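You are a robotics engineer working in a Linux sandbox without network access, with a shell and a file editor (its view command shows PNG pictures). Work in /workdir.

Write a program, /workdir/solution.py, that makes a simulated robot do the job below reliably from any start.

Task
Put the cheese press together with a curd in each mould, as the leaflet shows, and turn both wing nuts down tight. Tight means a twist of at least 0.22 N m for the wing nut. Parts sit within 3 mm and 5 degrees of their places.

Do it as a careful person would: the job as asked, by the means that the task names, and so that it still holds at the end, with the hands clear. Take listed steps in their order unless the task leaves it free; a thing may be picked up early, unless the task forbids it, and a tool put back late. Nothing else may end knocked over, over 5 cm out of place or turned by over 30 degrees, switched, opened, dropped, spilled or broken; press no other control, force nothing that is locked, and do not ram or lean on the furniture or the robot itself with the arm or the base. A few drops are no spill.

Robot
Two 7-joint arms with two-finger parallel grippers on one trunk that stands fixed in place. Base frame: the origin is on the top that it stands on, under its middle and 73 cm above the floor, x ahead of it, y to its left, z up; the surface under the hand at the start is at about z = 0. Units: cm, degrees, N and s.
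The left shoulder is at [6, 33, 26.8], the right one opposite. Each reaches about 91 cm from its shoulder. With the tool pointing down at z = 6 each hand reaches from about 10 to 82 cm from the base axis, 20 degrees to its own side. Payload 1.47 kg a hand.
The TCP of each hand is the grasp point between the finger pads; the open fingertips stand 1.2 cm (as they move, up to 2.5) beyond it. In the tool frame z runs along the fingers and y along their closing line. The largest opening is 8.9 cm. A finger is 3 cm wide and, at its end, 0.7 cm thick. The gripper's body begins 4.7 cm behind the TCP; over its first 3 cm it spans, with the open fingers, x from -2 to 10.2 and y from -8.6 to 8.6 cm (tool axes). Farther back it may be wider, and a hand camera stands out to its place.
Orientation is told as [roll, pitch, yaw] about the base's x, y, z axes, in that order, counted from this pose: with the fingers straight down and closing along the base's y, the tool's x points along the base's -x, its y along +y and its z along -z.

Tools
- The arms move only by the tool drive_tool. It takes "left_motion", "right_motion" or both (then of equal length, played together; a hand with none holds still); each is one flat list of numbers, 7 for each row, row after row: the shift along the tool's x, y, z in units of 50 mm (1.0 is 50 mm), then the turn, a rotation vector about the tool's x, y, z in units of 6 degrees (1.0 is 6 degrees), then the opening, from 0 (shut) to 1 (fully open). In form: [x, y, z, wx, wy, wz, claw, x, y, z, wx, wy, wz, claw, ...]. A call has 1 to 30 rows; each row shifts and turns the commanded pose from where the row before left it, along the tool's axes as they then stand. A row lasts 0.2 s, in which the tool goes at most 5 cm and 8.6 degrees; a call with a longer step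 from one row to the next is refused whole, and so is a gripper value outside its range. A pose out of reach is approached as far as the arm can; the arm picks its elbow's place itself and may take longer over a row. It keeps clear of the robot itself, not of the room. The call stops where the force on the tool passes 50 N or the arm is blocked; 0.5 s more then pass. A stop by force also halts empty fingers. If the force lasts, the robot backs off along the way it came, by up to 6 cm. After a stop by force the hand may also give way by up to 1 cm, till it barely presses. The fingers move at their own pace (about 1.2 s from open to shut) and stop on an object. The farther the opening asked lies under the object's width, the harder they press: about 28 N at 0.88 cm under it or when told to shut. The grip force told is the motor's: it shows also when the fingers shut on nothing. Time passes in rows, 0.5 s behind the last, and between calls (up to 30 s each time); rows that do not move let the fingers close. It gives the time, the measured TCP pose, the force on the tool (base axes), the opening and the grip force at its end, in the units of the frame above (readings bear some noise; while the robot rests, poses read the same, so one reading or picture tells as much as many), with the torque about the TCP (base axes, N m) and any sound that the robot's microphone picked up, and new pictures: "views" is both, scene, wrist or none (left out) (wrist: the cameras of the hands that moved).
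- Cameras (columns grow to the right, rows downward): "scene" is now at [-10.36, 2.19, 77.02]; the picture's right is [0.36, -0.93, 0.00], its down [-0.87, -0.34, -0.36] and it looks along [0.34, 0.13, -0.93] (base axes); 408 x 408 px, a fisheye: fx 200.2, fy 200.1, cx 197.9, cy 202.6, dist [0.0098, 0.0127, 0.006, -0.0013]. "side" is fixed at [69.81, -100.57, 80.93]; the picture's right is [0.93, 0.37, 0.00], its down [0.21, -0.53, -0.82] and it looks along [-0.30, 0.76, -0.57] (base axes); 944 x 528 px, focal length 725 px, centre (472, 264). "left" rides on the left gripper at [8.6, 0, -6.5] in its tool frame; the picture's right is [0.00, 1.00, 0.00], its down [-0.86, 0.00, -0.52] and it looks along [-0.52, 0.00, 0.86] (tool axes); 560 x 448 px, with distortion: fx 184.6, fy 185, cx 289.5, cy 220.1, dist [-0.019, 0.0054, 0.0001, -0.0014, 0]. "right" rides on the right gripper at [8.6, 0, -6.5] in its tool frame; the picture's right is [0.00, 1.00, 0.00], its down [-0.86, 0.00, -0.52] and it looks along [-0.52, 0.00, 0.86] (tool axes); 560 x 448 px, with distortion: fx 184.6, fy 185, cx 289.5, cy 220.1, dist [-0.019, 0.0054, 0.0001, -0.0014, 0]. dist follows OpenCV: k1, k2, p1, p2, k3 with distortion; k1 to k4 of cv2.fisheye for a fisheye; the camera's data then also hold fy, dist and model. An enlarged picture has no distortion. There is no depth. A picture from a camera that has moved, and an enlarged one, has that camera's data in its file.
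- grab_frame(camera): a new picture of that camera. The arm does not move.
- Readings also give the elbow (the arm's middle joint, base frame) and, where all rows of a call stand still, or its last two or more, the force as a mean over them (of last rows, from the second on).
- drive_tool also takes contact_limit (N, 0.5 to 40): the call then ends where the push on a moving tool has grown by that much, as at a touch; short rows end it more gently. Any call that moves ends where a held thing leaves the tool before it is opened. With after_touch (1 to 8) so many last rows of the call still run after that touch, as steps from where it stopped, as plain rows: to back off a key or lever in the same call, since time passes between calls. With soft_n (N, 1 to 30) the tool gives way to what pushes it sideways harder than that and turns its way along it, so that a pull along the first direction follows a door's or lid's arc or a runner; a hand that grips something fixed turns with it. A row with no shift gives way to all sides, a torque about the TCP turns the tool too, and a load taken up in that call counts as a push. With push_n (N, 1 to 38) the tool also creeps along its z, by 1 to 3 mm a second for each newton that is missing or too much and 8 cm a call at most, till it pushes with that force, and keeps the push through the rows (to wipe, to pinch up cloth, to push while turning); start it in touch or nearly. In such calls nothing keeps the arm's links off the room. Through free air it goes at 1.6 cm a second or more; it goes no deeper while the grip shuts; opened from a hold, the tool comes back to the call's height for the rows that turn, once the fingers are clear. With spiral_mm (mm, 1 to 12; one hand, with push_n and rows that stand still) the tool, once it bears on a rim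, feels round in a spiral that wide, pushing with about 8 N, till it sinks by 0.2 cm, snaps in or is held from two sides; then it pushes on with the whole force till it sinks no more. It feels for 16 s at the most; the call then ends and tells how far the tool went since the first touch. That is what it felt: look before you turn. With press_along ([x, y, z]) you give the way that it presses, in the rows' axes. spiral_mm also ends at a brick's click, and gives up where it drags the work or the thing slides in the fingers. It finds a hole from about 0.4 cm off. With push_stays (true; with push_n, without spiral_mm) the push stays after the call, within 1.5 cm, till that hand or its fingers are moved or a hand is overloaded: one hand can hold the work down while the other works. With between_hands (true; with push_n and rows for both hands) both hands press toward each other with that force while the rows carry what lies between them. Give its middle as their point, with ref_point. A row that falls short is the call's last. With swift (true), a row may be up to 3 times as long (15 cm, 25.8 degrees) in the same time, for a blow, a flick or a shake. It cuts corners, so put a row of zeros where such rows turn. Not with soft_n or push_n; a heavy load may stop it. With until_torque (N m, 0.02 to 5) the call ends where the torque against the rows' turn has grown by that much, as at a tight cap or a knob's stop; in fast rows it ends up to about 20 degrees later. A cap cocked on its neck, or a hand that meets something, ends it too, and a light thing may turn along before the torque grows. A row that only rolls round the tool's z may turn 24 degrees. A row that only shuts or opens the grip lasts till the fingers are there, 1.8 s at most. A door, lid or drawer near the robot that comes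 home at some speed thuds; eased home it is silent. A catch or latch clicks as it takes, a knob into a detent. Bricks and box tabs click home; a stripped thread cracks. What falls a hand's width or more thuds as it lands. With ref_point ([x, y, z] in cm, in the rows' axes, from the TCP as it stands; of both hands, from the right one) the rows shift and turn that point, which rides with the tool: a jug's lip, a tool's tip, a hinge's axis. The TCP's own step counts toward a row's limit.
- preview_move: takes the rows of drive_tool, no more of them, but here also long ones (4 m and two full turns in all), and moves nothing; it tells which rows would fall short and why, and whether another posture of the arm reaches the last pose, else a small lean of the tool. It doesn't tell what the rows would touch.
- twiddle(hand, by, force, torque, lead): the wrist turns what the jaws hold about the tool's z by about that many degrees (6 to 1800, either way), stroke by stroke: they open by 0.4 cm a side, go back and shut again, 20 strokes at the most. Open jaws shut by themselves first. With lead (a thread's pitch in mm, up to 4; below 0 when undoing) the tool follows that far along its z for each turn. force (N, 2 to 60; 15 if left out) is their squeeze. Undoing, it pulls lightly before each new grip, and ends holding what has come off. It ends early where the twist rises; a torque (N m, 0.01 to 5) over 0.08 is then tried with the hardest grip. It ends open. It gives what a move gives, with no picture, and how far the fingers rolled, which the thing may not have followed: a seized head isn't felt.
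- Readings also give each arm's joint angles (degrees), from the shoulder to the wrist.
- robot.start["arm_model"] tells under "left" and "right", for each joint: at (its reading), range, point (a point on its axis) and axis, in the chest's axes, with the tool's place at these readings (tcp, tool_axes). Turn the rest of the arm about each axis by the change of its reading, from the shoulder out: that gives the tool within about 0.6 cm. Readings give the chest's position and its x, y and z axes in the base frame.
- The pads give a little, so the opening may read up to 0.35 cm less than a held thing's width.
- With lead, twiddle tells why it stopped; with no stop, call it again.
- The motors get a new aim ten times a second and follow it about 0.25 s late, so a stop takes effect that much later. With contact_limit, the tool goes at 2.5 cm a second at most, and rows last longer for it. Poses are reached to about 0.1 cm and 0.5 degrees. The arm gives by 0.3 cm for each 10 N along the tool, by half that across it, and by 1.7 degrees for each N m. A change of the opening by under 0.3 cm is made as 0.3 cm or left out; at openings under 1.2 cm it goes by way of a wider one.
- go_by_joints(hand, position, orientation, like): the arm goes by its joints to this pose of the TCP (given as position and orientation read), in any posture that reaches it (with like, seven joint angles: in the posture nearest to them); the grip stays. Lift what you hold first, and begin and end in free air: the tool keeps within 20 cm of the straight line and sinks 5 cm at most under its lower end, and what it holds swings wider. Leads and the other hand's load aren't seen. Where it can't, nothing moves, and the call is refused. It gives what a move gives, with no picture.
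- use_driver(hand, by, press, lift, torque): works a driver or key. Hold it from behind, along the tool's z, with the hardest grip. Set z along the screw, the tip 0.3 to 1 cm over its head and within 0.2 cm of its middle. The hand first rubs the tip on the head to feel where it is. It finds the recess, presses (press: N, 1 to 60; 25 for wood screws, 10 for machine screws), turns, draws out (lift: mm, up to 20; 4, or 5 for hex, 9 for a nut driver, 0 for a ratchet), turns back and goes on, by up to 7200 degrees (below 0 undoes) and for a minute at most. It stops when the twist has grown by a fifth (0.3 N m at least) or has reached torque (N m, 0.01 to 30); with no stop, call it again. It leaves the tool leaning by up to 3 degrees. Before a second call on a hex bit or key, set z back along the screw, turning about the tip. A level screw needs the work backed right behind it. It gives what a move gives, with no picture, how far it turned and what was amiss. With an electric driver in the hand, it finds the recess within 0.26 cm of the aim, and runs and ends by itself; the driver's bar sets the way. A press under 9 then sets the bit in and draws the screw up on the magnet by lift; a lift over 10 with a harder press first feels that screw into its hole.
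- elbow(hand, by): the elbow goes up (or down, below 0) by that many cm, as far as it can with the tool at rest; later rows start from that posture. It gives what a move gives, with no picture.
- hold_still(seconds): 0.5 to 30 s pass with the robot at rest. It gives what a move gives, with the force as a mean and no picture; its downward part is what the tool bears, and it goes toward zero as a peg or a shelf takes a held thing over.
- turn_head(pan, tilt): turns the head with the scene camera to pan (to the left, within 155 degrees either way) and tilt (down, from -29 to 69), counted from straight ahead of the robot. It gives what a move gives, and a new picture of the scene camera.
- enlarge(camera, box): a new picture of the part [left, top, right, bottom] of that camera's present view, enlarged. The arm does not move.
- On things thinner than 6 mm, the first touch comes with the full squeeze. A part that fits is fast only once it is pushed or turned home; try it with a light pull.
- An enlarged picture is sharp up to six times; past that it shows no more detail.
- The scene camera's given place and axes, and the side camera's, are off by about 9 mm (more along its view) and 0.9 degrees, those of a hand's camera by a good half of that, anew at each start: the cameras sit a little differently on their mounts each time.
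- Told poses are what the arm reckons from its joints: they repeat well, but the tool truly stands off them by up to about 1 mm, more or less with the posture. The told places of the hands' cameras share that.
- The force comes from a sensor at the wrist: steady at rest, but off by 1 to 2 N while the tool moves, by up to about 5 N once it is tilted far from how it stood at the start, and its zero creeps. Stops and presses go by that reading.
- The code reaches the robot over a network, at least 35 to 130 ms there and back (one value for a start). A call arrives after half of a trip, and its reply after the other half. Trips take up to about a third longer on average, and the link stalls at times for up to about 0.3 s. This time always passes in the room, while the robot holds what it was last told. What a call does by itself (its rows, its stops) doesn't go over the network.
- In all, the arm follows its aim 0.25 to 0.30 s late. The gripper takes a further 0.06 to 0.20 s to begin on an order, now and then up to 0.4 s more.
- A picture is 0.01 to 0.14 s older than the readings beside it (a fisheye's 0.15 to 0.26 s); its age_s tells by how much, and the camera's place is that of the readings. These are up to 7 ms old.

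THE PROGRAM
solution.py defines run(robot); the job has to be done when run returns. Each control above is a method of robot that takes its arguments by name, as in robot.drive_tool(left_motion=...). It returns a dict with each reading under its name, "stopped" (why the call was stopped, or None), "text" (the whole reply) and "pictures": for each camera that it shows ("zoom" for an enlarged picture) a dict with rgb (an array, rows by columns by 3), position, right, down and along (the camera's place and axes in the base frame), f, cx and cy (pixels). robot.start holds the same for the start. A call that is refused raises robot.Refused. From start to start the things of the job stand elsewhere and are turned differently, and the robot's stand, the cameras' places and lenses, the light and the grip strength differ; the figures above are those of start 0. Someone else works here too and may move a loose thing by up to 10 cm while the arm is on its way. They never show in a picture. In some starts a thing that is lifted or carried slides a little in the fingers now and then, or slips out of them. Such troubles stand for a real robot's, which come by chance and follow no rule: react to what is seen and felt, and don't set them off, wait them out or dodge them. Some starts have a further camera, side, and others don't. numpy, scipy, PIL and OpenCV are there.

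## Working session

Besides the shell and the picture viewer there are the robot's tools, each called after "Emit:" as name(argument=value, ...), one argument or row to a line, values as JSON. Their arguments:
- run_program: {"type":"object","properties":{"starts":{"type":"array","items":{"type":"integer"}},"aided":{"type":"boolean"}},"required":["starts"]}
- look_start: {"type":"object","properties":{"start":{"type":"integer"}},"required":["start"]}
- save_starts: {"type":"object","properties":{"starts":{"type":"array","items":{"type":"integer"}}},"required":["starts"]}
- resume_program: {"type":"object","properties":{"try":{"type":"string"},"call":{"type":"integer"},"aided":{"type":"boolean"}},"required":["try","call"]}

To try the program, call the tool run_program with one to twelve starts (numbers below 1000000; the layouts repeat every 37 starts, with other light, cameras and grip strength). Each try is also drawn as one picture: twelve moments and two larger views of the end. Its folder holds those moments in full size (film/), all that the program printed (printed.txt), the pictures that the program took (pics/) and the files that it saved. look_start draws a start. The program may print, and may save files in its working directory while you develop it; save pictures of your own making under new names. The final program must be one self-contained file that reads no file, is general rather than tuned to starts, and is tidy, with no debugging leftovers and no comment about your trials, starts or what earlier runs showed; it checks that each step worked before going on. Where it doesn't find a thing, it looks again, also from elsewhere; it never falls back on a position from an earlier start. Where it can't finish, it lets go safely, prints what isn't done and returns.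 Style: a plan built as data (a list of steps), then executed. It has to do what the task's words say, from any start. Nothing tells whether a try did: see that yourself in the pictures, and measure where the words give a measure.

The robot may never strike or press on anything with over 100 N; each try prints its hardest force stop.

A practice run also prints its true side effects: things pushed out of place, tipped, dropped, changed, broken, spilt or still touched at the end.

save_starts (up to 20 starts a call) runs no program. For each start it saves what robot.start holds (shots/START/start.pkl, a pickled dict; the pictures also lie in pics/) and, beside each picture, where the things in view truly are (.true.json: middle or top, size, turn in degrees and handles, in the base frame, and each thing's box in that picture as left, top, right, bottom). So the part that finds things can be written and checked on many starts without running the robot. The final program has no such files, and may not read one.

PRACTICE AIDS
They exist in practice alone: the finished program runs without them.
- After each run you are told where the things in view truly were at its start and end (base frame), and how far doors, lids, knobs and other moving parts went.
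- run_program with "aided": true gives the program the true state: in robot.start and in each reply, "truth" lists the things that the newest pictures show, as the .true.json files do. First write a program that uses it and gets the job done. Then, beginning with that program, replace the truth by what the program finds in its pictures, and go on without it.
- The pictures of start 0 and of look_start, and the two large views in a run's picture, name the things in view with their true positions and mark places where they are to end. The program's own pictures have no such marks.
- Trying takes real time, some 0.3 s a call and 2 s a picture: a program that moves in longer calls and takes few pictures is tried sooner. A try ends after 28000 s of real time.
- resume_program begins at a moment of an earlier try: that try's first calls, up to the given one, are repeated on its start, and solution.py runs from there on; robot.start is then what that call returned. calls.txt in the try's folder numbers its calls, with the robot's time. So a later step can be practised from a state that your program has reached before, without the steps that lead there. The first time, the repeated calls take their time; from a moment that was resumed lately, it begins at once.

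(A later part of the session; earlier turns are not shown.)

```bash
cd /workdir && cat src/e_arm.py src/f_grasp.py
```

```text
# ---------------------------------------------------------------- arms

class Trouble(Exception):
    """Something did not go as planned; the step may be tried again."""


class Lost(Trouble):
    """A thing has to be looked for, first near the place where it was last known."""

    def __init__(self, message, thing):
        super().__init__(message)
        self.kind, self.place = thing.kind, thing.middle


class Link:
    """The robot, and its newest readings."""

    def __init__(self, robot):
        self.robot, self.reply = robot, robot.start

    def call(self, control, **arguments):
        self.reply = getattr(self.robot, control)(**arguments)
        return self.reply["stopped"]


class Arm:
    """One arm with its gripper and camera.

    Its moves are laid out in coordinates of its own: distance and bearing from the shoulder, height,
    the tool's swing from the vertical (two numbers) and the wrist's twist.
    """

    TWIST_LIMIT = 155

    def __init__(self, link, name):
        self.link, self.name = link, name
        self.side = 1 if name == "left" else -1
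        self.shoulder = np.array([6, 33 * self.side, 26.8])
        self.correction = np.eye(4)
        self.lens = link.robot.start["pictures"][name]
        self.bias = View(self.lens, self.correction, self.side).tool[:3, 3] - self.read("position")
        self.aim, self.claw = self.pose, FULL_OPENING
        self.rest = self.frame(np.array([32, 55 * self.side, 38, 0, 0, 35 * self.side]))

    def read(self, what):
        return np.array(self.link.reply[f"{self.name}_{what}"], float)

    @property
    def pose(self):
        axes = Rotation.from_euler("xyz", self.read("orientation"), degrees=True).as_matrix() @ DOWN
        return pose(self.read("position") + self.bias, axes)

    @property
    def twist(self):
        return self.coordinates(self.aim)[5]

    def coordinates(self, frame):
        away = frame[:2, 3] - self.shoulder[:2]
        tilt = swing(Z, -frame[:3, 2])
        twist = wrap(heading(turn(-tilt) @ frame[:3, 0]) - heading(away))
        return np.array([np.hypot(*away), heading(away), frame[2, 3], tilt[0], tilt[1], twist])

    def frame(self, coordinates):
        distance, bearing, height, *tilt, twist = coordinates
        place = self.shoulder * [1, 1, 0] + turn(Z * bearing) @ X * distance + Z * height
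        return pose(place, turn([*tilt, 0]) @ turn(Z * (bearing + twist + 180)) @ DOWN)

    def between(self, start, end, step, turn_step=8.0):
        """The poses that lead from one pose to another; a long way bends round the shoulder."""
        first, last = self.coordinates(start), self.coordinates(end)
        if abs(first[5]) > self.TWIST_LIMIT + 10:
            wrist = self.side * self.read("joint angles")[6]
            first[5] = wrist + wrap(first[5] - wrist)
        if abs(last[5]) > self.TWIST_LIMIT + 10:
            last[5] = first[5] + wrap(last[5] - first[5])
        straight = np.linalg.norm(end[:3, 3] - start[:3, 3]) < 12

        def sample(count):
            shares = np.arange(count + 1) / count
            frames = np.array([self.frame(first + share * (last - first)) for share in shares])
            if straight:
                frames[:, :3, 3] = start[:3, 3] + np.outer(shares, end[:3, 3] - start[:3, 3])
            return frames

        shifts, turns = np.linalg.norm(differences(sample(10)).reshape(-1, 2, 3), axis=2).max(0)
        return list(sample(int(np.ceil(10.3 * max(shifts / step, turns / turn_step, 0.01))))[1:])

    def path(self, way, step, turn_step=8.0, pause=1):
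        frames = [self.aim]
        for target in way:
            if not np.allclose(target, frames[-1], atol=1e-4):
                frames += [frames[-1]] * pause * (len(frames) > 1) + self.between(frames[-1], target, step, turn_step)
        return frames

    def rows(self, frames, claw):
        steps = differences(np.array(frames)) / [5, 5, 5, 6, 6, 6]
        return {f"{self.name}_motion": np.c_[steps, np.full(len(steps), claw / FULL_OPENING)].ravel().tolist()}

    def follow(self, frames, **options):
        """Drives along poses that begin with the present aim. Returns whether a touch asked for ended it."""
        for first in range(0, len(frames) - 1, 30):
            piece = frames[first:first + 31]
            stopped = self.link.call("drive_tool", **self.rows(piece, self.claw), **options)
            short = not alike(piece[-1], self.pose, 1.5, 6)
            self.aim = self.pose if stopped or short or "push_n" in options else piece[-1]
            if stopped and options and "left the tool" not in stopped:
                return True
            if stopped or short and "push_n" not in options:
                raise Trouble(f"the {self.name} hand did not get there: {stopped or 'it fell short'}")
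        return False

    def move(self, *way, step=4.5, **options):
        return self.follow(self.path(way, step), **options)

    def roll(self, angle, step=23.0, **options):
        """Turns about the tool's own axis, clockwise as seen from above. Returns whether a twist ended it."""
        shares = np.linspace(0, 1, 1 + int(np.ceil(abs(angle) / step)))
        return self.follow([self.aim @ spin(Z * angle * share) for share in shares], **options)

    def grip(self, opening):
        self.claw = min(max(opening, 0), FULL_OPENING)
        for _ in range(2):
            with contextlib.suppress(Trouble):
                return self.follow([self.aim] * 2)

    def untangle(self):
        """Goes to rest by the joints, in the arm's natural posture."""
        angles = Rotation.from_matrix(self.rest[:3, :3] @ DOWN).as_euler("xyz", degrees=True)
        self.link.call("go_by_joints", hand=self.name, position=self.rest[:3, 3].tolist(), orientation=angles.tolist(),
                       like=[-55, -35, 0, 125, 0, 90, 35])
        self.aim = self.pose

    def may_reach(self, frame):
        """A quick test that rules out poses beyond this arm, and those that would stretch it straight."""
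        along = frame[:3, 2]
        flange = frame[:3, 3] - 24.7 * along - self.shoulder
        outward = unit(flange * [1, 1, 0])
        wrist = flange - 7.6 * unit(outward - along * (outward @ along))
        distance, bearing, *_, twist = self.coordinates(frame)
        return (abs(twist) <= self.TWIST_LIMIT and np.hypot(*flange[:2]) > 17 and np.linalg.norm(wrist) < 62.5
                and distance > 8 and abs(bearing) < 125)

    def reaches(self, *way):
        if not all(map(self.may_reach, way)):
            return False
        for coarseness in (1, 2, 4, 8):
            frames = self.path(way, 8 * coarseness, 20 * coarseness, pause=0)
            if len(frames) <= 31:
                break
        try:
            return len(frames) < 2 or "fall short" not in self.link.robot.preview_move(**self.rows(frames, self.claw))["text"]
        except self.link.robot.Refused:
            return False

    def viewpoint(self, target, bearing, down, distance, above=15):
        """The tool pose that has the camera look at a target, which then shows above the picture's middle."""
        axes = turn(Z * bearing) @ turn(Y * (down - 58.9 - above)) @ DOWN
        eye = target - distance * turn(Z * bearing) @ turn(Y * down) @ X
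        return pose(eye - axes @ CAMERA[:3, 3], axes)

    def picture(self, points):
        """An enlarged picture that takes in these points, as far as the camera does."""
        local = carry(inverse(self.pose @ CAMERA @ self.correction), points)
        pixels = local[:, :2] / np.maximum(local[:, 2:], 0.5) * self.lens["f"] + [self.lens["cx"], self.lens["cy"]]
        limit = np.array(self.lens["rgb"].shape[1::-1])
        low, high = np.clip(pixels.min(0), 0, limit), np.clip(pixels.max(0), 0, limit)
        half = limit * np.clip(((high - low) / limit).max() / 2, 1 / 12, 0.49)
        middle = np.clip((low + high) / 2, half, limit - half)
        reply = self.link.robot.enlarge(camera=self.name, box=np.r_[middle - half, middle + half].tolist())
        view = View(reply["pictures"]["zoom"], self.correction, self.side)
        view.hand = [(hand_model(round(float(self.read("opening")), 1))[0], view.tool, 0.12)]
        return view


# ---------------------------------------------------------------- choosing a grasp

STANDOFF = 9.0          # how far behind a grasp the hand stops to look
HOVER = 3.2             # how far above its place a held part is lined up
RELEASE_SLACK = 0.45    # how far each finger opens to let go


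def raised(frame, height):
    return pose(Z * height) @ frame


def backed(frame, distance):
    return frame @ pose(-Z * distance)


class Bench:
    """What is known to be on the table."""

    def __init__(self, mat):
        self.mat = Thing(MAT, mat)
        self.fixtures = [Thing(LEAFLET, mat), Thing(MAST, pose()), *(Thing(COLUMN, pose((6, y, 0))) for y in (33, -33))]
        self.things = []

    def loose(self, kind):
        return [thing for thing in self.things if thing.kind is kind and not thing.placed]

    def besides(self, *left_out):
        return [thing for thing in self.things + self.fixtures if thing not in left_out]

    def gap(self, points, room, obstacles):
        """The smallest gap, up to 2 cm, between points that need some room and the obstacles."""
        room = np.broadcast_to(room, points.shape[:-1]).ravel()
        points = points.reshape(-1, 3)
        near_low, near_high = points - room[:, None] - 2, points + room[:, None] + 2
        lowest, highest, smallest = near_low.min(0), near_high.max(0), 2.0
        for thing in obstacles:
            corners = carry(thing.pose, thing.kind.shape.corners)
            low, high = corners.min(0), corners.max(0)
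            if (lowest < high).all() and (highest > low).all():
                near = ((near_low < high) & (near_high > low)).all(1)
                smallest = min(smallest, (thing.distance(points[near]) - room[near]).min(initial=2))
        return smallest

    def hand_gap(self, frames, opening, obstacles):
        """The same for the hand in some poses; below zero also if it would touch the mat or the table."""
        _, points, room = hand_model(round(opening, 1))
        points = np.array([carry(frame, points) for frame in frames])
        if (points[0, :, 2] - room - floor_under(self.mat, points[0])).min() < 0.07:
            return -1.0
        return self.gap(points, room, obstacles)

    def free_spots(self, thing, near):
        """Upright poses on the mat with room all round, the ones nearest a place first."""
        shape, others = thing.kind.shape, self.besides(thing)
        spots = []
        for x, y in itertools.product(np.arange(-38, 39, 2.0), np.arange(-12, 13, 2.0)):
            spot = self.mat.pose @ pose((x, y, MAT_TOP))
            outline = carry(spot, shape.probes[1])
            around = spot[:3, 3] + circle(5, 0.5)
            if floor_under(self.mat, np.r_[outline, around]).all() and self.gap(np.r_[outline, around], 0, others) > 1:
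                open_air = min(other.distance(spot[None, :3, 3] + Z)[0] for other in others)
                spots.append((np.linalg.norm(spot[:3, 3] - near) - 3 * min(open_air, 12), spot))
        chosen = []
        for _, spot in sorted(spots, key=lambda entry: entry[0]):
            if all(np.linalg.norm(spot[:3, 3] - other[:3, 3]) > 7 for other in chosen):
                chosen.append(spot)
        return chosen[:3]


@dataclass
class Goal:
    """Where a part is to go."""
    pose: np.ndarray
    rise: float = 6.0       # it comes down from this far above
    drop: float = 0.6       # it may be let go this far above
    lean: float = 62.0      # the hand may lean this far
    turns: tuple = ()       # the ways in which it may be turned there, if not just those onto itself


def standing(kind, spot):
    """The goal of standing on a spot, facing any way."""
    turns = [spin(Z * angle) for angle in range(0, 360, 15)]
    return Goal(spot, turns=(*turns, *(one @ TILTED for one in turns if kind is NUT)))


@dataclass
class Grasp:
    cost: float
    arm: Arm
    thing: Thing
    pinch: Pinch
    hold: np.ndarray        # the part's pose in the tool frame
    opening: float
    taken: np.ndarray       # the turn onto itself by which the part's pose is counted when it is taken...
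    put: np.ndarray         # ... and the turn of the goal by which it is put down
    drop: float

    @property
    def tool(self):
        """The tool's pose when it closes on the part."""
        return self.thing.pose @ unrolling(self.thing.pose, self.pinch.askew) @ self.taken @ inverse(self.hold)


@functools.cache
def holds(kind):
    """The ways to hold a part, cheapest first: (cost, pinch, the tool's pose in the part's frame)."""
    found = []
    for rank, pinch in enumerate(kind.pinches):
        for pitch in {sign * pitch for pitch in pinch.pitches for sign in (-1, 1)}:
            asides = (0, -pinch.aside, pinch.aside) if 30 < abs(pitch) <= 90 else (0,)
            for (order, depth), about, aside in itertools.product(enumerate(pinch.depths), (0, 180)[:2 - kind.round], asides):
                tool = (pose(pinch.middle) @ spin(pinch.frame) @ spin(Z * about) @ spin(Y * pitch)
                        @ pose(axes=DOWN) @ pose((aside, 0, depth - fingertip(pinch.width))))
                if kind.shape.distance(carry(tool, hand_model(round(pinch.width + 0.3, 1))[1])).min() > -0.04:
                    found.append((2 * rank + 0.06 * abs(pitch) + 0.6 * order + 0.5 * abs(aside), pinch, tool))
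    return sorted(found, key=lambda entry: entry[0])


def symmetries(kind, frame):
    """The turns of a part onto itself that are worth trying, if it stands so."""
    level = heading(frame[2, :2]) if kind.round and lean(frame) > 2 else 0
    any_way = kind.round and lean(frame) < 60
    turns = [spin(Z * (level + angle)) for angle in range(0, 360, 15 if any_way else 180)]
    if kind.flips and lean(frame) > 45:
        over = pose(kind.shape.middle) @ spin(X * 180) @ pose(-kind.shape.middle)
        turns += [one @ over for one in turns]
    return turns


def unrolling(frame, limit):
    """The turn about its z, up to a limit, that makes a lying part's x level."""
    roll = wrap(2 * heading((frame[2, 1], frame[2, 0]))) / 2 if 45 < lean(frame) < 135 else 0
    return spin(-Z * np.clip(roll, -limit, limit))


def posture_cost(arm, tool):
    distance, *_, tilt_x, tilt_y, twist = arm.coordinates(tool)
    folded = max(0, 25 - arm.coordinates(backed(tool, 24.7))[0])
    return 0.03 * np.hypot(tilt_x, tilt_y) + 0.6 * (twist / 150) ** 4 + (max(0, distance - 40) / 16) ** 2 + (folded / 6) ** 2


def ways_to_take(bench, arms, thing, pinch, tool):
    """For each arm, the ways in which it can close on a part with this hold: (cost, symmetry, opening)."""
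    ways, others = {arm: [] for arm in arms}, bench.besides(thing)
    for symmetry in symmetries(thing.kind, thing.pose):
        at = thing.pose @ unrolling(thing.pose, pinch.askew) @ symmetry @ tool
        able = [arm for arm in arms if lean(at) > 118 and arm.may_reach(at) and arm.may_reach(backed(at, STANDOFF))]
        if not able or bench.hand_gap([at], pinch.width, others) < 0.05:
            continue
        for slack in (0.9, 0.5):
            opening = min(pinch.width + 2 * slack, FULL_OPENING)
            approach = [backed(at, distance) for distance in (0, 1.2, 3, 6, STANDOFF)]
            gap = bench.hand_gap(approach, opening, others)
            if gap > 0.15 and bench.hand_gap(approach[:2], opening, [thing]) > 0.1:
                # Cloths and other clutter lie beside the mat, so the hand keeps to it where it can.
                off_mat = max(0, MAT.shape.distance(carry(inverse(bench.mat.pose), backed(at, 2)[:3, 3]) * [1, 1, 0]))
                cost = 2 * max(0, 1.2 - gap) + 0.9 - slack + 2 * abs(at[2, 1]) + 0.4 * off_mat
                for arm in able:
                    ways[arm].append((cost + posture_cost(arm, at), symmetry, opening))
                break
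    return ways


def ways_to_put(bench, arms, thing, pinch, tool, goal):
    """For each arm, the ways in which it can leave a part at a goal: (cost, symmetry, drop)."""
    ways, others = {arm: [] for arm in arms}, bench.besides(thing)
    opening = min(pinch.width + 2 * RELEASE_SLACK, FULL_OPENING)
    for symmetry in goal.turns or symmetries(thing.kind, goal.pose):
        at = goal.pose @ symmetry @ tool
        able = [arm for arm in arms if lean(at) > 180 - goal.lean and arm.may_reach(at) and arm.may_reach(raised(at, goal.rise))]
        if not able or bench.hand_gap([raised(at, goal.drop)], opening, others) < 0.12:
            continue
        drop = next((drop for drop in np.r_[np.arange(0, goal.drop, 0.15), goal.drop]
                     if all(bench.hand_gap([raised(at, drop)], width, others) > 0.12 for width in (pinch.width, opening))), None)
        if drop is not None:
            gap = bench.hand_gap([raised(at, drop + up) for up in (1.2, 3, 5, 7.5, 10, 13)], opening, others)
            for arm in able if gap > 0.2 else ():
                cost = posture_cost(arm, at) + 2 * max(0, 1.2 - gap) + 0.4 * drop + 30 * (1 - abs(symmetry[2, 2]))
                ways[arm].append((cost, symmetry, drop))
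    return ways


def on_its_side(kind, spot, bearing, roll=0):
    """A part laid on a spot, with its top toward a bearing."""
    frame = pose(spot[:3, 3], turn(Z * (bearing + 90)) @ turn(X * 90) @ turn(Z * roll)) @ pose(-kind.shape.middle)
    return raised(frame, spot[2, 3] - carry(frame, kind.shape.corners)[:, 2].min())


def grasps(bench, arms, thing, goal):
    """Grasps that bring a thing to a goal without a collision, cheapest first."""
    found = []
    for base_cost, pinch, tool in holds(thing.kind):
        found.sort(key=lambda grasp: grasp.cost)
        while found and found[0].cost < base_cost + 2.5:
            yield found.pop(0)
        takes = ways_to_take(bench, arms, thing, pinch, tool)
        able = [arm for arm in arms if takes[arm]]
        puts = ways_to_put(bench, able, thing, pinch, tool, goal) if able else {}
        for arm in able:
            pairs = []
            for (take_cost, taken, opening), (put_cost, put, drop) in itertools.product(takes[arm], puts[arm]):
                twist = wrap(heading((thing.pose @ taken)[:3, 1]) - heading((goal.pose @ put)[:3, 1]))
                pairs.append(Grasp(base_cost + take_cost + put_cost + abs(twist) / 400, arm, thing, pinch,
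                                   inverse(tool), opening, taken, put, drop))
            found += sorted(pairs, key=lambda grasp: grasp.cost)[:12:4]
    yield from sorted(found, key=lambda grasp: grasp.cost)
```

```bash
cd /workdir && sed -n 1,330p src/g_work.py
```

```text
# ---------------------------------------------------------------- the work

@dataclass(frozen=True)
class Place:
    """Put a part on another one. x and z are its seat in that one's frame; it first meets something entry above."""
    name: str
    kind: Kind
    onto: str
    x: float
    z: float
    entry: float


@dataclass(frozen=True)
class RunDown:
    """Turn a wing nut down its rod until it is close above its washer."""
    name: str
    nut: str


@dataclass(frozen=True)
class Tighten:
    """Turn the wing nuts until each takes a twist (N m)."""
    name: str
    nuts: tuple
    twist: float


def levelled(frame, height):
    return pose((*frame[:2, 3], height), turn(Z * heading(frame[:3, 0])))


def sits(step, seat, frame):
    """Whether a part in this pose is down in its seat."""
    offset = np.abs(carry(inverse(seat), frame[:3, 3])[:2]).max()
    askew = 0 if step.kind.round or step.kind is NUT else abs(wrap(2 * heading(seat[:3, :3].T @ frame[:3, 0])) / 2)
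    corners = step.kind.shape.corners
    height = (carry(frame, corners) - carry(seat, corners))[:, 2].max()
    return max(0.8 * offset, height) < min(0.55, 0.6 * step.entry) and max(lean(frame), askew) < 7


class Worker:
    def __init__(self, robot):
        self.link = Link(robot)
        self.arms = [Arm(self.link, name) for name in ("left", "right")]
        self.bench = None
        self.built = {}
        self.held = None
        self.failed = []        # (arm, tool pose) of the grasps that the hand did not get to

    # ------------------------------------------------------------ getting about

    def travel(self, arm, end):
        """Goes up, across at the lowest height that clears everything, and down."""
        other = self.arms[arm is self.arms[0]]
        if arm.aim is not end and not np.allclose(end, arm.rest):
            self.park(other)
        _, points, room = hand_model(round(arm.claw, 1))
        obstacles = [Thing(IDLE_HAND, pose(other.aim[:3, 3])), *self.bench.besides()]
        if self.held:
            shape = self.held.thing.kind.shape
            load = carry(self.held.hold, np.r_[shape.corners, shape.points])
            points, room = np.r_[points, load], np.r_[room, np.full(len(load), 0.3)]
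            obstacles.remove(self.held.thing)
        far = np.linalg.norm(end[:2, 3] - arm.aim[:2, 3]) > 12
        height = min(arm.aim[2, 3], end[2, 3])
        while height < 48:
            up, over = (raised(frame, max(0, height - frame[2, 3])) for frame in (arm.aim, end))
            swept = np.array([carry(frame, points) for frame in [up, *arm.between(up, over, 3, 10)]])
            if (not far or swept[..., 2].min() > 9) and self.bench.gap(swept, room, obstacles) > 1.5:
                if arm.reaches(up, over, end):
                    arm.move(up, over, end)
                    return
                height += 6
            height += 2
        raise Trouble(f"the {arm.name} hand has no free way")

    def park(self, arm):
        if np.linalg.norm(arm.aim[:3, 3] - arm.rest[:3, 3]) > 3:
            arm.claw = FULL_OPENING
            try:
                self.travel(arm, arm.rest)
            except Trouble:
                arm.untangle()
            if abs(arm.read("joint angles")[2]) > 35:
                arm.untangle()

    def nearest_arm(self, place):
        return min(self.arms, key=lambda arm: np.linalg.norm(place - arm.shoulder))

    # ------------------------------------------------------------ looking

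    def look_round(self, arm, target, twists, distance=42):
        """Pictures of a place from several sides."""
        views, arm.claw = [], FULL_OPENING
        for number, twist in enumerate(twists):
            bearing = heading(target - arm.shoulder) + 180 + twist * arm.side
            for down in (52, 62, 72, 85)[2 * (number % 2):]:
                station = arm.viewpoint(target, bearing, down, distance)
                try:
                    if arm.may_reach(station):
                        self.travel(arm, station)
                        views.append(arm.picture(carry(station @ CAMERA, [(-0.76, -1, 1), (0.76, 0.18, 1)])))
                        break
                except Trouble:
                    continue
        return views

    def find_the_mat(self):
        for arm in self.arms:
            arm.move(raised(arm.aim, max(0, 34 - arm.aim[2, 3])))
        for arm in self.arms:
            arm.untangle()
        views = []
        for arm, x, y in [(arm, x, y) for x, y in ((35, 15), (25, 45), (45, 0)) for arm in self.arms]:
            station = arm.viewpoint(np.array([x, y * arm.side, 0]), 180, 85, 55, above=20)
            if arm.reaches(station):
                arm.move(station)
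                views.append(arm.picture(carry(station @ CAMERA, [(-1.5, -1.2, 1), (1.5, 0.2, 1)])))
                mat = find_mat(views)
                if mat is not None and arm is self.arms[0]:
                    return mat
                arm.move(arm.rest)
                if mat is not None:
                    return mat
        raise Trouble("the mat is not to be seen")

    def survey(self):
        """Looks over the whole table: each arm at its own end of the mat and at the middle."""
        views = []
        for arm in self.arms:
            middle = self.bench.mat.pose[:3, 3] + [-2, 0, 2]
            end = middle + self.bench.mat.pose[:3, 0] * 29 * arm.side
            views += self.look_round(arm, end, (-140, -70, 0, 70, 140)) + self.look_round(arm, middle, (140, 50, -50, -140))
        return views

    def get_bearings(self):
        """Finds the mat, the base and the parts, and learns how the cameras sit."""
        self.bench = bench = Bench(self.find_the_mat())
        bench.things = [Thing(Kind("unknown", Shape([slab(50, 25, 20)])), bench.mat.pose)]
        views = self.survey()
        bench.things = []
        own = {arm: [view for view in views if view.side == arm.side] for arm in self.arms}
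        for arm in self.arms:
            arm.correction = calibrate(own[arm])
            for view in own[arm]:
                view.correct(arm.correction)
        self.update(views, bench.mat.pose[:3, 3], (22, 22), (BASE,))
        if not bench.things:
            raise Trouble("the base is not to be seen")
        base = bench.things[0]
        # Seen from above, a camera's height on its mount stays in doubt. The base, flat on the mat, settles it.
        for arm in self.arms:
            seen = fit_edges(BASE.shape, base.pose, own[arm], play=(1, 1, 1, 0.05, 0.05, 2)).pose
            note("level", arm.name, seen[:3, 3], arm.correction[:3, 3])  # dev
            arm.correction = inverse(CAMERA) @ pose(Z * np.clip(seen[2, 3] - MAT_TOP, -0.6, 0.6)) @ CAMERA @ arm.correction
            for view in own[arm]:
                view.correct(arm.correction)
        base.pose = fit_edges(BASE.shape, pose((*base.pose[:2, 3], MAT_TOP), turn(Z * heading(base.pose[:3, 0]))), views,
                              play=(1, 1, 0.001, 0.001, 0.001, 2)).pose
        base.placed, self.built["base"] = True, base
        bench.mat.pose[:] = fit_edges(MAT.shape, bench.mat.pose, views, as_obstacles([base]),
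                                      play=(2, 2, 0.001, 0.001, 0.001, 2), reach=2).pose
        self.update(views, bench.mat.pose[:3, 3] - 4 * X, (30, 57))

    def update(self, views, middle, half, kinds=PARTS, top=10):
        """Checks the things in a region against new pictures, and searches it for the missing ones."""
        bench = self.bench
        if self.built and len(best_views(views, self.built["base"].middle)) > 1:
            base = self.built["base"]
            fit = examine(BASE, base.pose, views, bench.besides(base), play=(1, 1, 0.05, 0.01, 0.01, 5), reach=1.2)
            note("  base", differences(np.array([base.pose, fit.pose]))[0], fit.support, fit.count)  # dev
            if fit.support > 0.55 and fit.count > 150:
                self.follow_press(base, fit.pose)
        for thing in [thing for thing in bench.things if thing.kind is not BASE]:
            if (np.abs(thing.middle - middle)[:2] < half).all() and len(best_views(views, thing.middle)) > 1:
                fit = examine(thing.kind, thing.pose, views, bench.besides(thing), reach=0.4)
                note("  recheck", thing.kind.name, thing.placed, fit.support, fit.colour, fit.count)  # dev
                if fit.count > 40 and fit.trust < (0.25 if thing.placed else 0.5):
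                    self.forget(thing)
                elif fit.trust > 0.5 and not thing.placed:
                    thing.pose = tidy(thing.kind, fit.pose, bench.mat)
        missing = {kind: kind.count - sum(thing.kind is kind for thing in bench.things) for kind in kinds}
        missing = {kind: count for kind, count in missing.items() if count > 0}
        if missing and views:
            hull = Hull(views, [*(middle[:2] - half), 0.2], [*(middle[:2] + half), top],
                        {kind.colour for kind in missing}, bench.besides())
            for kind, count in missing.items():
                bench.things += detect(kind, count, hull, views, bench.mat, bench.besides())
        note("things", [(t.kind.name, t.middle.round(1).tolist(), round(lean(t.pose))) for t in bench.things if not t.placed])  # dev

    def forget(self, thing):
        self.bench.things = [other for other in self.bench.things if other is not thing]
        self.built = {name: other for name, other in self.built.items() if other is not thing}

    def search(self, place, kind):
        """Looks round a place for a thing that is not where it was, and failing that everywhere."""
        def complete():
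            return sum(thing.kind is kind for thing in self.bench.things) == kind.count

        target = np.array([*place[:2], 3])
        self.update(self.look_round(self.nearest_arm(target), target, (-130, -45, 45, 130)), target, (24, 24), top=24)
        if not complete():
            self.update(self.survey(), self.bench.mat.pose[:3, 3] - 4 * X, (38, 64), top=14)

    def close_look(self, arm, *things, margin=1.5):
        """A picture of some (shape, pose) pairs."""
        corners = np.vstack([carry(frame, shape.corners) for shape, frame in things])
        return arm.picture(np.vstack([corners + margin * axis for axis in (X, Y, -X, -Y)]))

    def refit(self, thing, view, play, reach=0.4):
        fit = examine(thing.kind, thing.pose, [view], self.bench.besides(thing), play=play, reach=reach)
        note("refit", thing.kind.name, differences(np.array([thing.pose, fit.pose]))[0], fit.support, fit.colour, fit.count)  # dev
        SHOW(view, thing.kind, fit.pose, "placed" if thing.placed else "loose")  # dev
        return fit

    def inspect(self, arm, thing):
        """Measures a loose thing from close by."""
        sway = 0.01 if lean(thing.pose) < 0.01 else 9
        view = self.close_look(arm, (thing.kind.shape, thing.pose))
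        fit = self.refit(thing, view, (0.5, 0.5, 0.05, sway, sway, 5), 0.6)
        if fit.close_trust < 0.5:
            self.forget(thing)
            raise Lost(f"the {thing.kind.name} is no longer where it was", thing)
        thing.pose = tidy(thing.kind, fit.pose, self.bench.mat)

    # ------------------------------------------------------------ taking and putting

    def choose(self, things, goal):
        """The best grasp for any of these things that an arm can carry through, or None."""
        streams = [grasps(self.bench, self.arms, thing, goal) for thing in things]
        untried = (grasp for grasp in heapq.merge(*streams, key=lambda grasp: grasp.cost)
                   if not any(arm is grasp.arm and alike(tool, grasp.tool, 1.5, 25) for arm, tool in self.failed))
        for grasp in itertools.islice(untried, 14):
            take, put = grasp.tool, goal.pose @ grasp.put @ inverse(grasp.hold)
            self.park(self.arms[grasp.arm is self.arms[0]])
            if grasp.arm.reaches(backed(take, STANDOFF), take, raised(take, 12), raised(put, goal.rise), put):
                note("grasp", grasp.arm.name, grasp.thing.kind.name, grasp.cost, grasp.arm.coordinates(take), grasp.arm.coordinates(put), grasp.hold[:3, 3], grasp.opening, grasp.drop)  # dev
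                return grasp
        return None

    def take(self, grasp):
        arm, thing, width, planned = grasp.arm, grasp.thing, grasp.pinch.width, grasp.tool
        arm.claw = FULL_OPENING
        self.failed.append((arm, planned))
        self.travel(arm, backed(planned, STANDOFF))
        self.failed.pop()
        self.inspect(arm, thing)
        tool = grasp.tool
        if not alike(tool, planned, 0.7, 30) or self.bench.hand_gap([raised(tool, 0.12)], grasp.opening, self.bench.besides(thing)) < -0.1:
            raise Trouble(f"the {thing.kind.name} has shifted")
        arm.claw = grasp.opening
        arm.move(backed(tool, STANDOFF - 2), backed(tool, 6), step=0.8)
        touched = arm.move(tool, step=0.5, contact_limit=7)
        if touched and np.linalg.norm(arm.aim[:3, 3] - tool[:3, 3]) > 0.35:
            self.failed.append((arm, tool))
            arm.move(backed(arm.aim, STANDOFF), step=2)
            raise Lost(f"the fingers met something beside the {thing.kind.name}", thing)
        if grasp.pinch.scoops:
            self.feel_for_surface(grasp)
        arm.grip(width - grasp.pinch.squeeze)
        note("gripped", touched, arm.read("opening"), arm.read("finger_force"), arm.read("force"), arm.read("moment"))  # dev
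        if not self.holding(grasp):
            arm.grip(grasp.opening)
            arm.move(backed(arm.aim, STANDOFF), step=2)
            raise Lost(f"the fingers missed the {thing.kind.name}", thing)
        rolled = inverse(unrolling(thing.pose, grasp.pinch.askew))
        self.held, grasp.hold, grasp.put = grasp, grasp.hold @ rolled, grasp.put @ rolled
        arm.move(raised(arm.aim, 1.5), step=0.6)
        arm.move(raised(arm.aim, 4), step=2)
        self.check_hold(self.close_look(arm, (thing.kind.shape, arm.pose @ grasp.hold)))

    def feel_for_surface(self, grasp):
        """Sets the open hand so that its fingertips, which reach out as they close, will end on the surface."""
        arm, tool = grasp.arm, grasp.tool
        reach = fingertip(grasp.pinch.width) - fingertip(grasp.opening)
        touched = arm.move(raised(tool, -reach - 0.5), step=0.1, contact_limit=2.5)
        note("surface", touched, (arm.pose - tool)[2, 3] + reach, arm.read("force"))  # dev
        arm.move(raised(arm.aim, reach) if touched else tool)
        grasp.hold = inverse(arm.aim) @ tool @ grasp.hold

    def holding(self, grasp):
        """Whether the fingers press on something of the right width."""
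        opening, pinch = grasp.arm.read("opening"), grasp.pinch
        return max(0.12, pinch.width - 0.95) < opening < pinch.width + 0.5 and grasp.arm.read("finger_force") > 1

    def check_hold(self, view):
        """Measures how the part sits between the fingers now.

        A part that is held off its middle sags, but levels again as it lands: so its sag is not counted.
        """
        grasp = self.held
        kind, tool = grasp.thing.kind, view.tool
        kind = replace(kind, shape=kind.squeezed or kind.shape)
        pinch = pose(carry(grasp.hold, grasp.pinch.middle))
        sag = 5 * np.sign(carry(grasp.hold, kind.shape.middle)[1] - pinch[1, 3]) * (abs(grasp.pinch.middle[1]) > 1)
        slips = [(0, 0), (0.4, 0), (0, 10), (0, -10), (0.9, 0), (0.4, 22), (0.4, -22), (0, 40), (0, -40)]
        best, to_beat = None, 0.45
        for (slide, angle), droop in itertools.product(slips, {0.6 * sag, 1.4 * sag}):
            guess = tool @ pose(Z * slide) @ pinch @ spin((droop, angle, 0)) @ inverse(pinch) @ grasp.hold
            fit = examine(kind, guess, [view], self.bench.besides(grasp.thing), axes=tool[:3, :3],
                          pivot=grasp.pinch.middle, play=(0.2, 0.1, 0.08, 0.7 + abs(sag), 3, 1), reach=0.4)
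            note("hold", slide, droop, angle, differences(np.array([pinch, inverse(tool) @ fit.pose @ inverse(grasp.hold) @ pinch]))[0], fit.support, fit.colour, fit.count, grasp.arm.read("opening"), grasp.arm.read("finger_force"))  # dev
            if fit.close_trust > to_beat:
                best, to_beat = fit.pose, fit.close_trust + 0.06
            if to_beat > 0.7:
                break
        SHOW(view, kind, tool @ grasp.hold if best is None else best, "held")  # dev
        if best is None or not self.holding(grasp):
            raise Trouble(f"the {kind.name} is not as it should be between the fingers")
        slip = inverse(tool @ pinch) @ best @ inverse(grasp.hold) @ pinch
        grasp.thing.pose = best
        grasp.hold = pinch @ pose(slip[:3, 3], turn(turn_vector(slip[:3, :3]) * [not sag, 1, 1])) @ inverse(pinch) @ grasp.hold

    def let_go(self, arm):
        """Opens the fingers and rises clear of the part."""
        grasp, self.held = self.held, None
        arm.grip(grasp.pinch.width + 2 * RELEASE_SLACK)
        finger_under_it = abs(arm.aim[2, 1]) > 0.15
        arm.move(backed(arm.aim, 3) if finger_under_it else raised(arm.aim, 3), step=1)
        arm.move(raised(arm.aim, 6), step=3)

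    def lower(self, arm, end, entry, firm):
        """Goes straight down to a pose, slowly where the part enters and where it lands. Returns what is left."""
        height = arm.aim[2, 3] - end[2, 3]
        frames = [arm.aim]
        while height > -0.3 * firm + 1e-6:
            gentle = -0.5 < height - entry < 0.8 or height < 0.8
```

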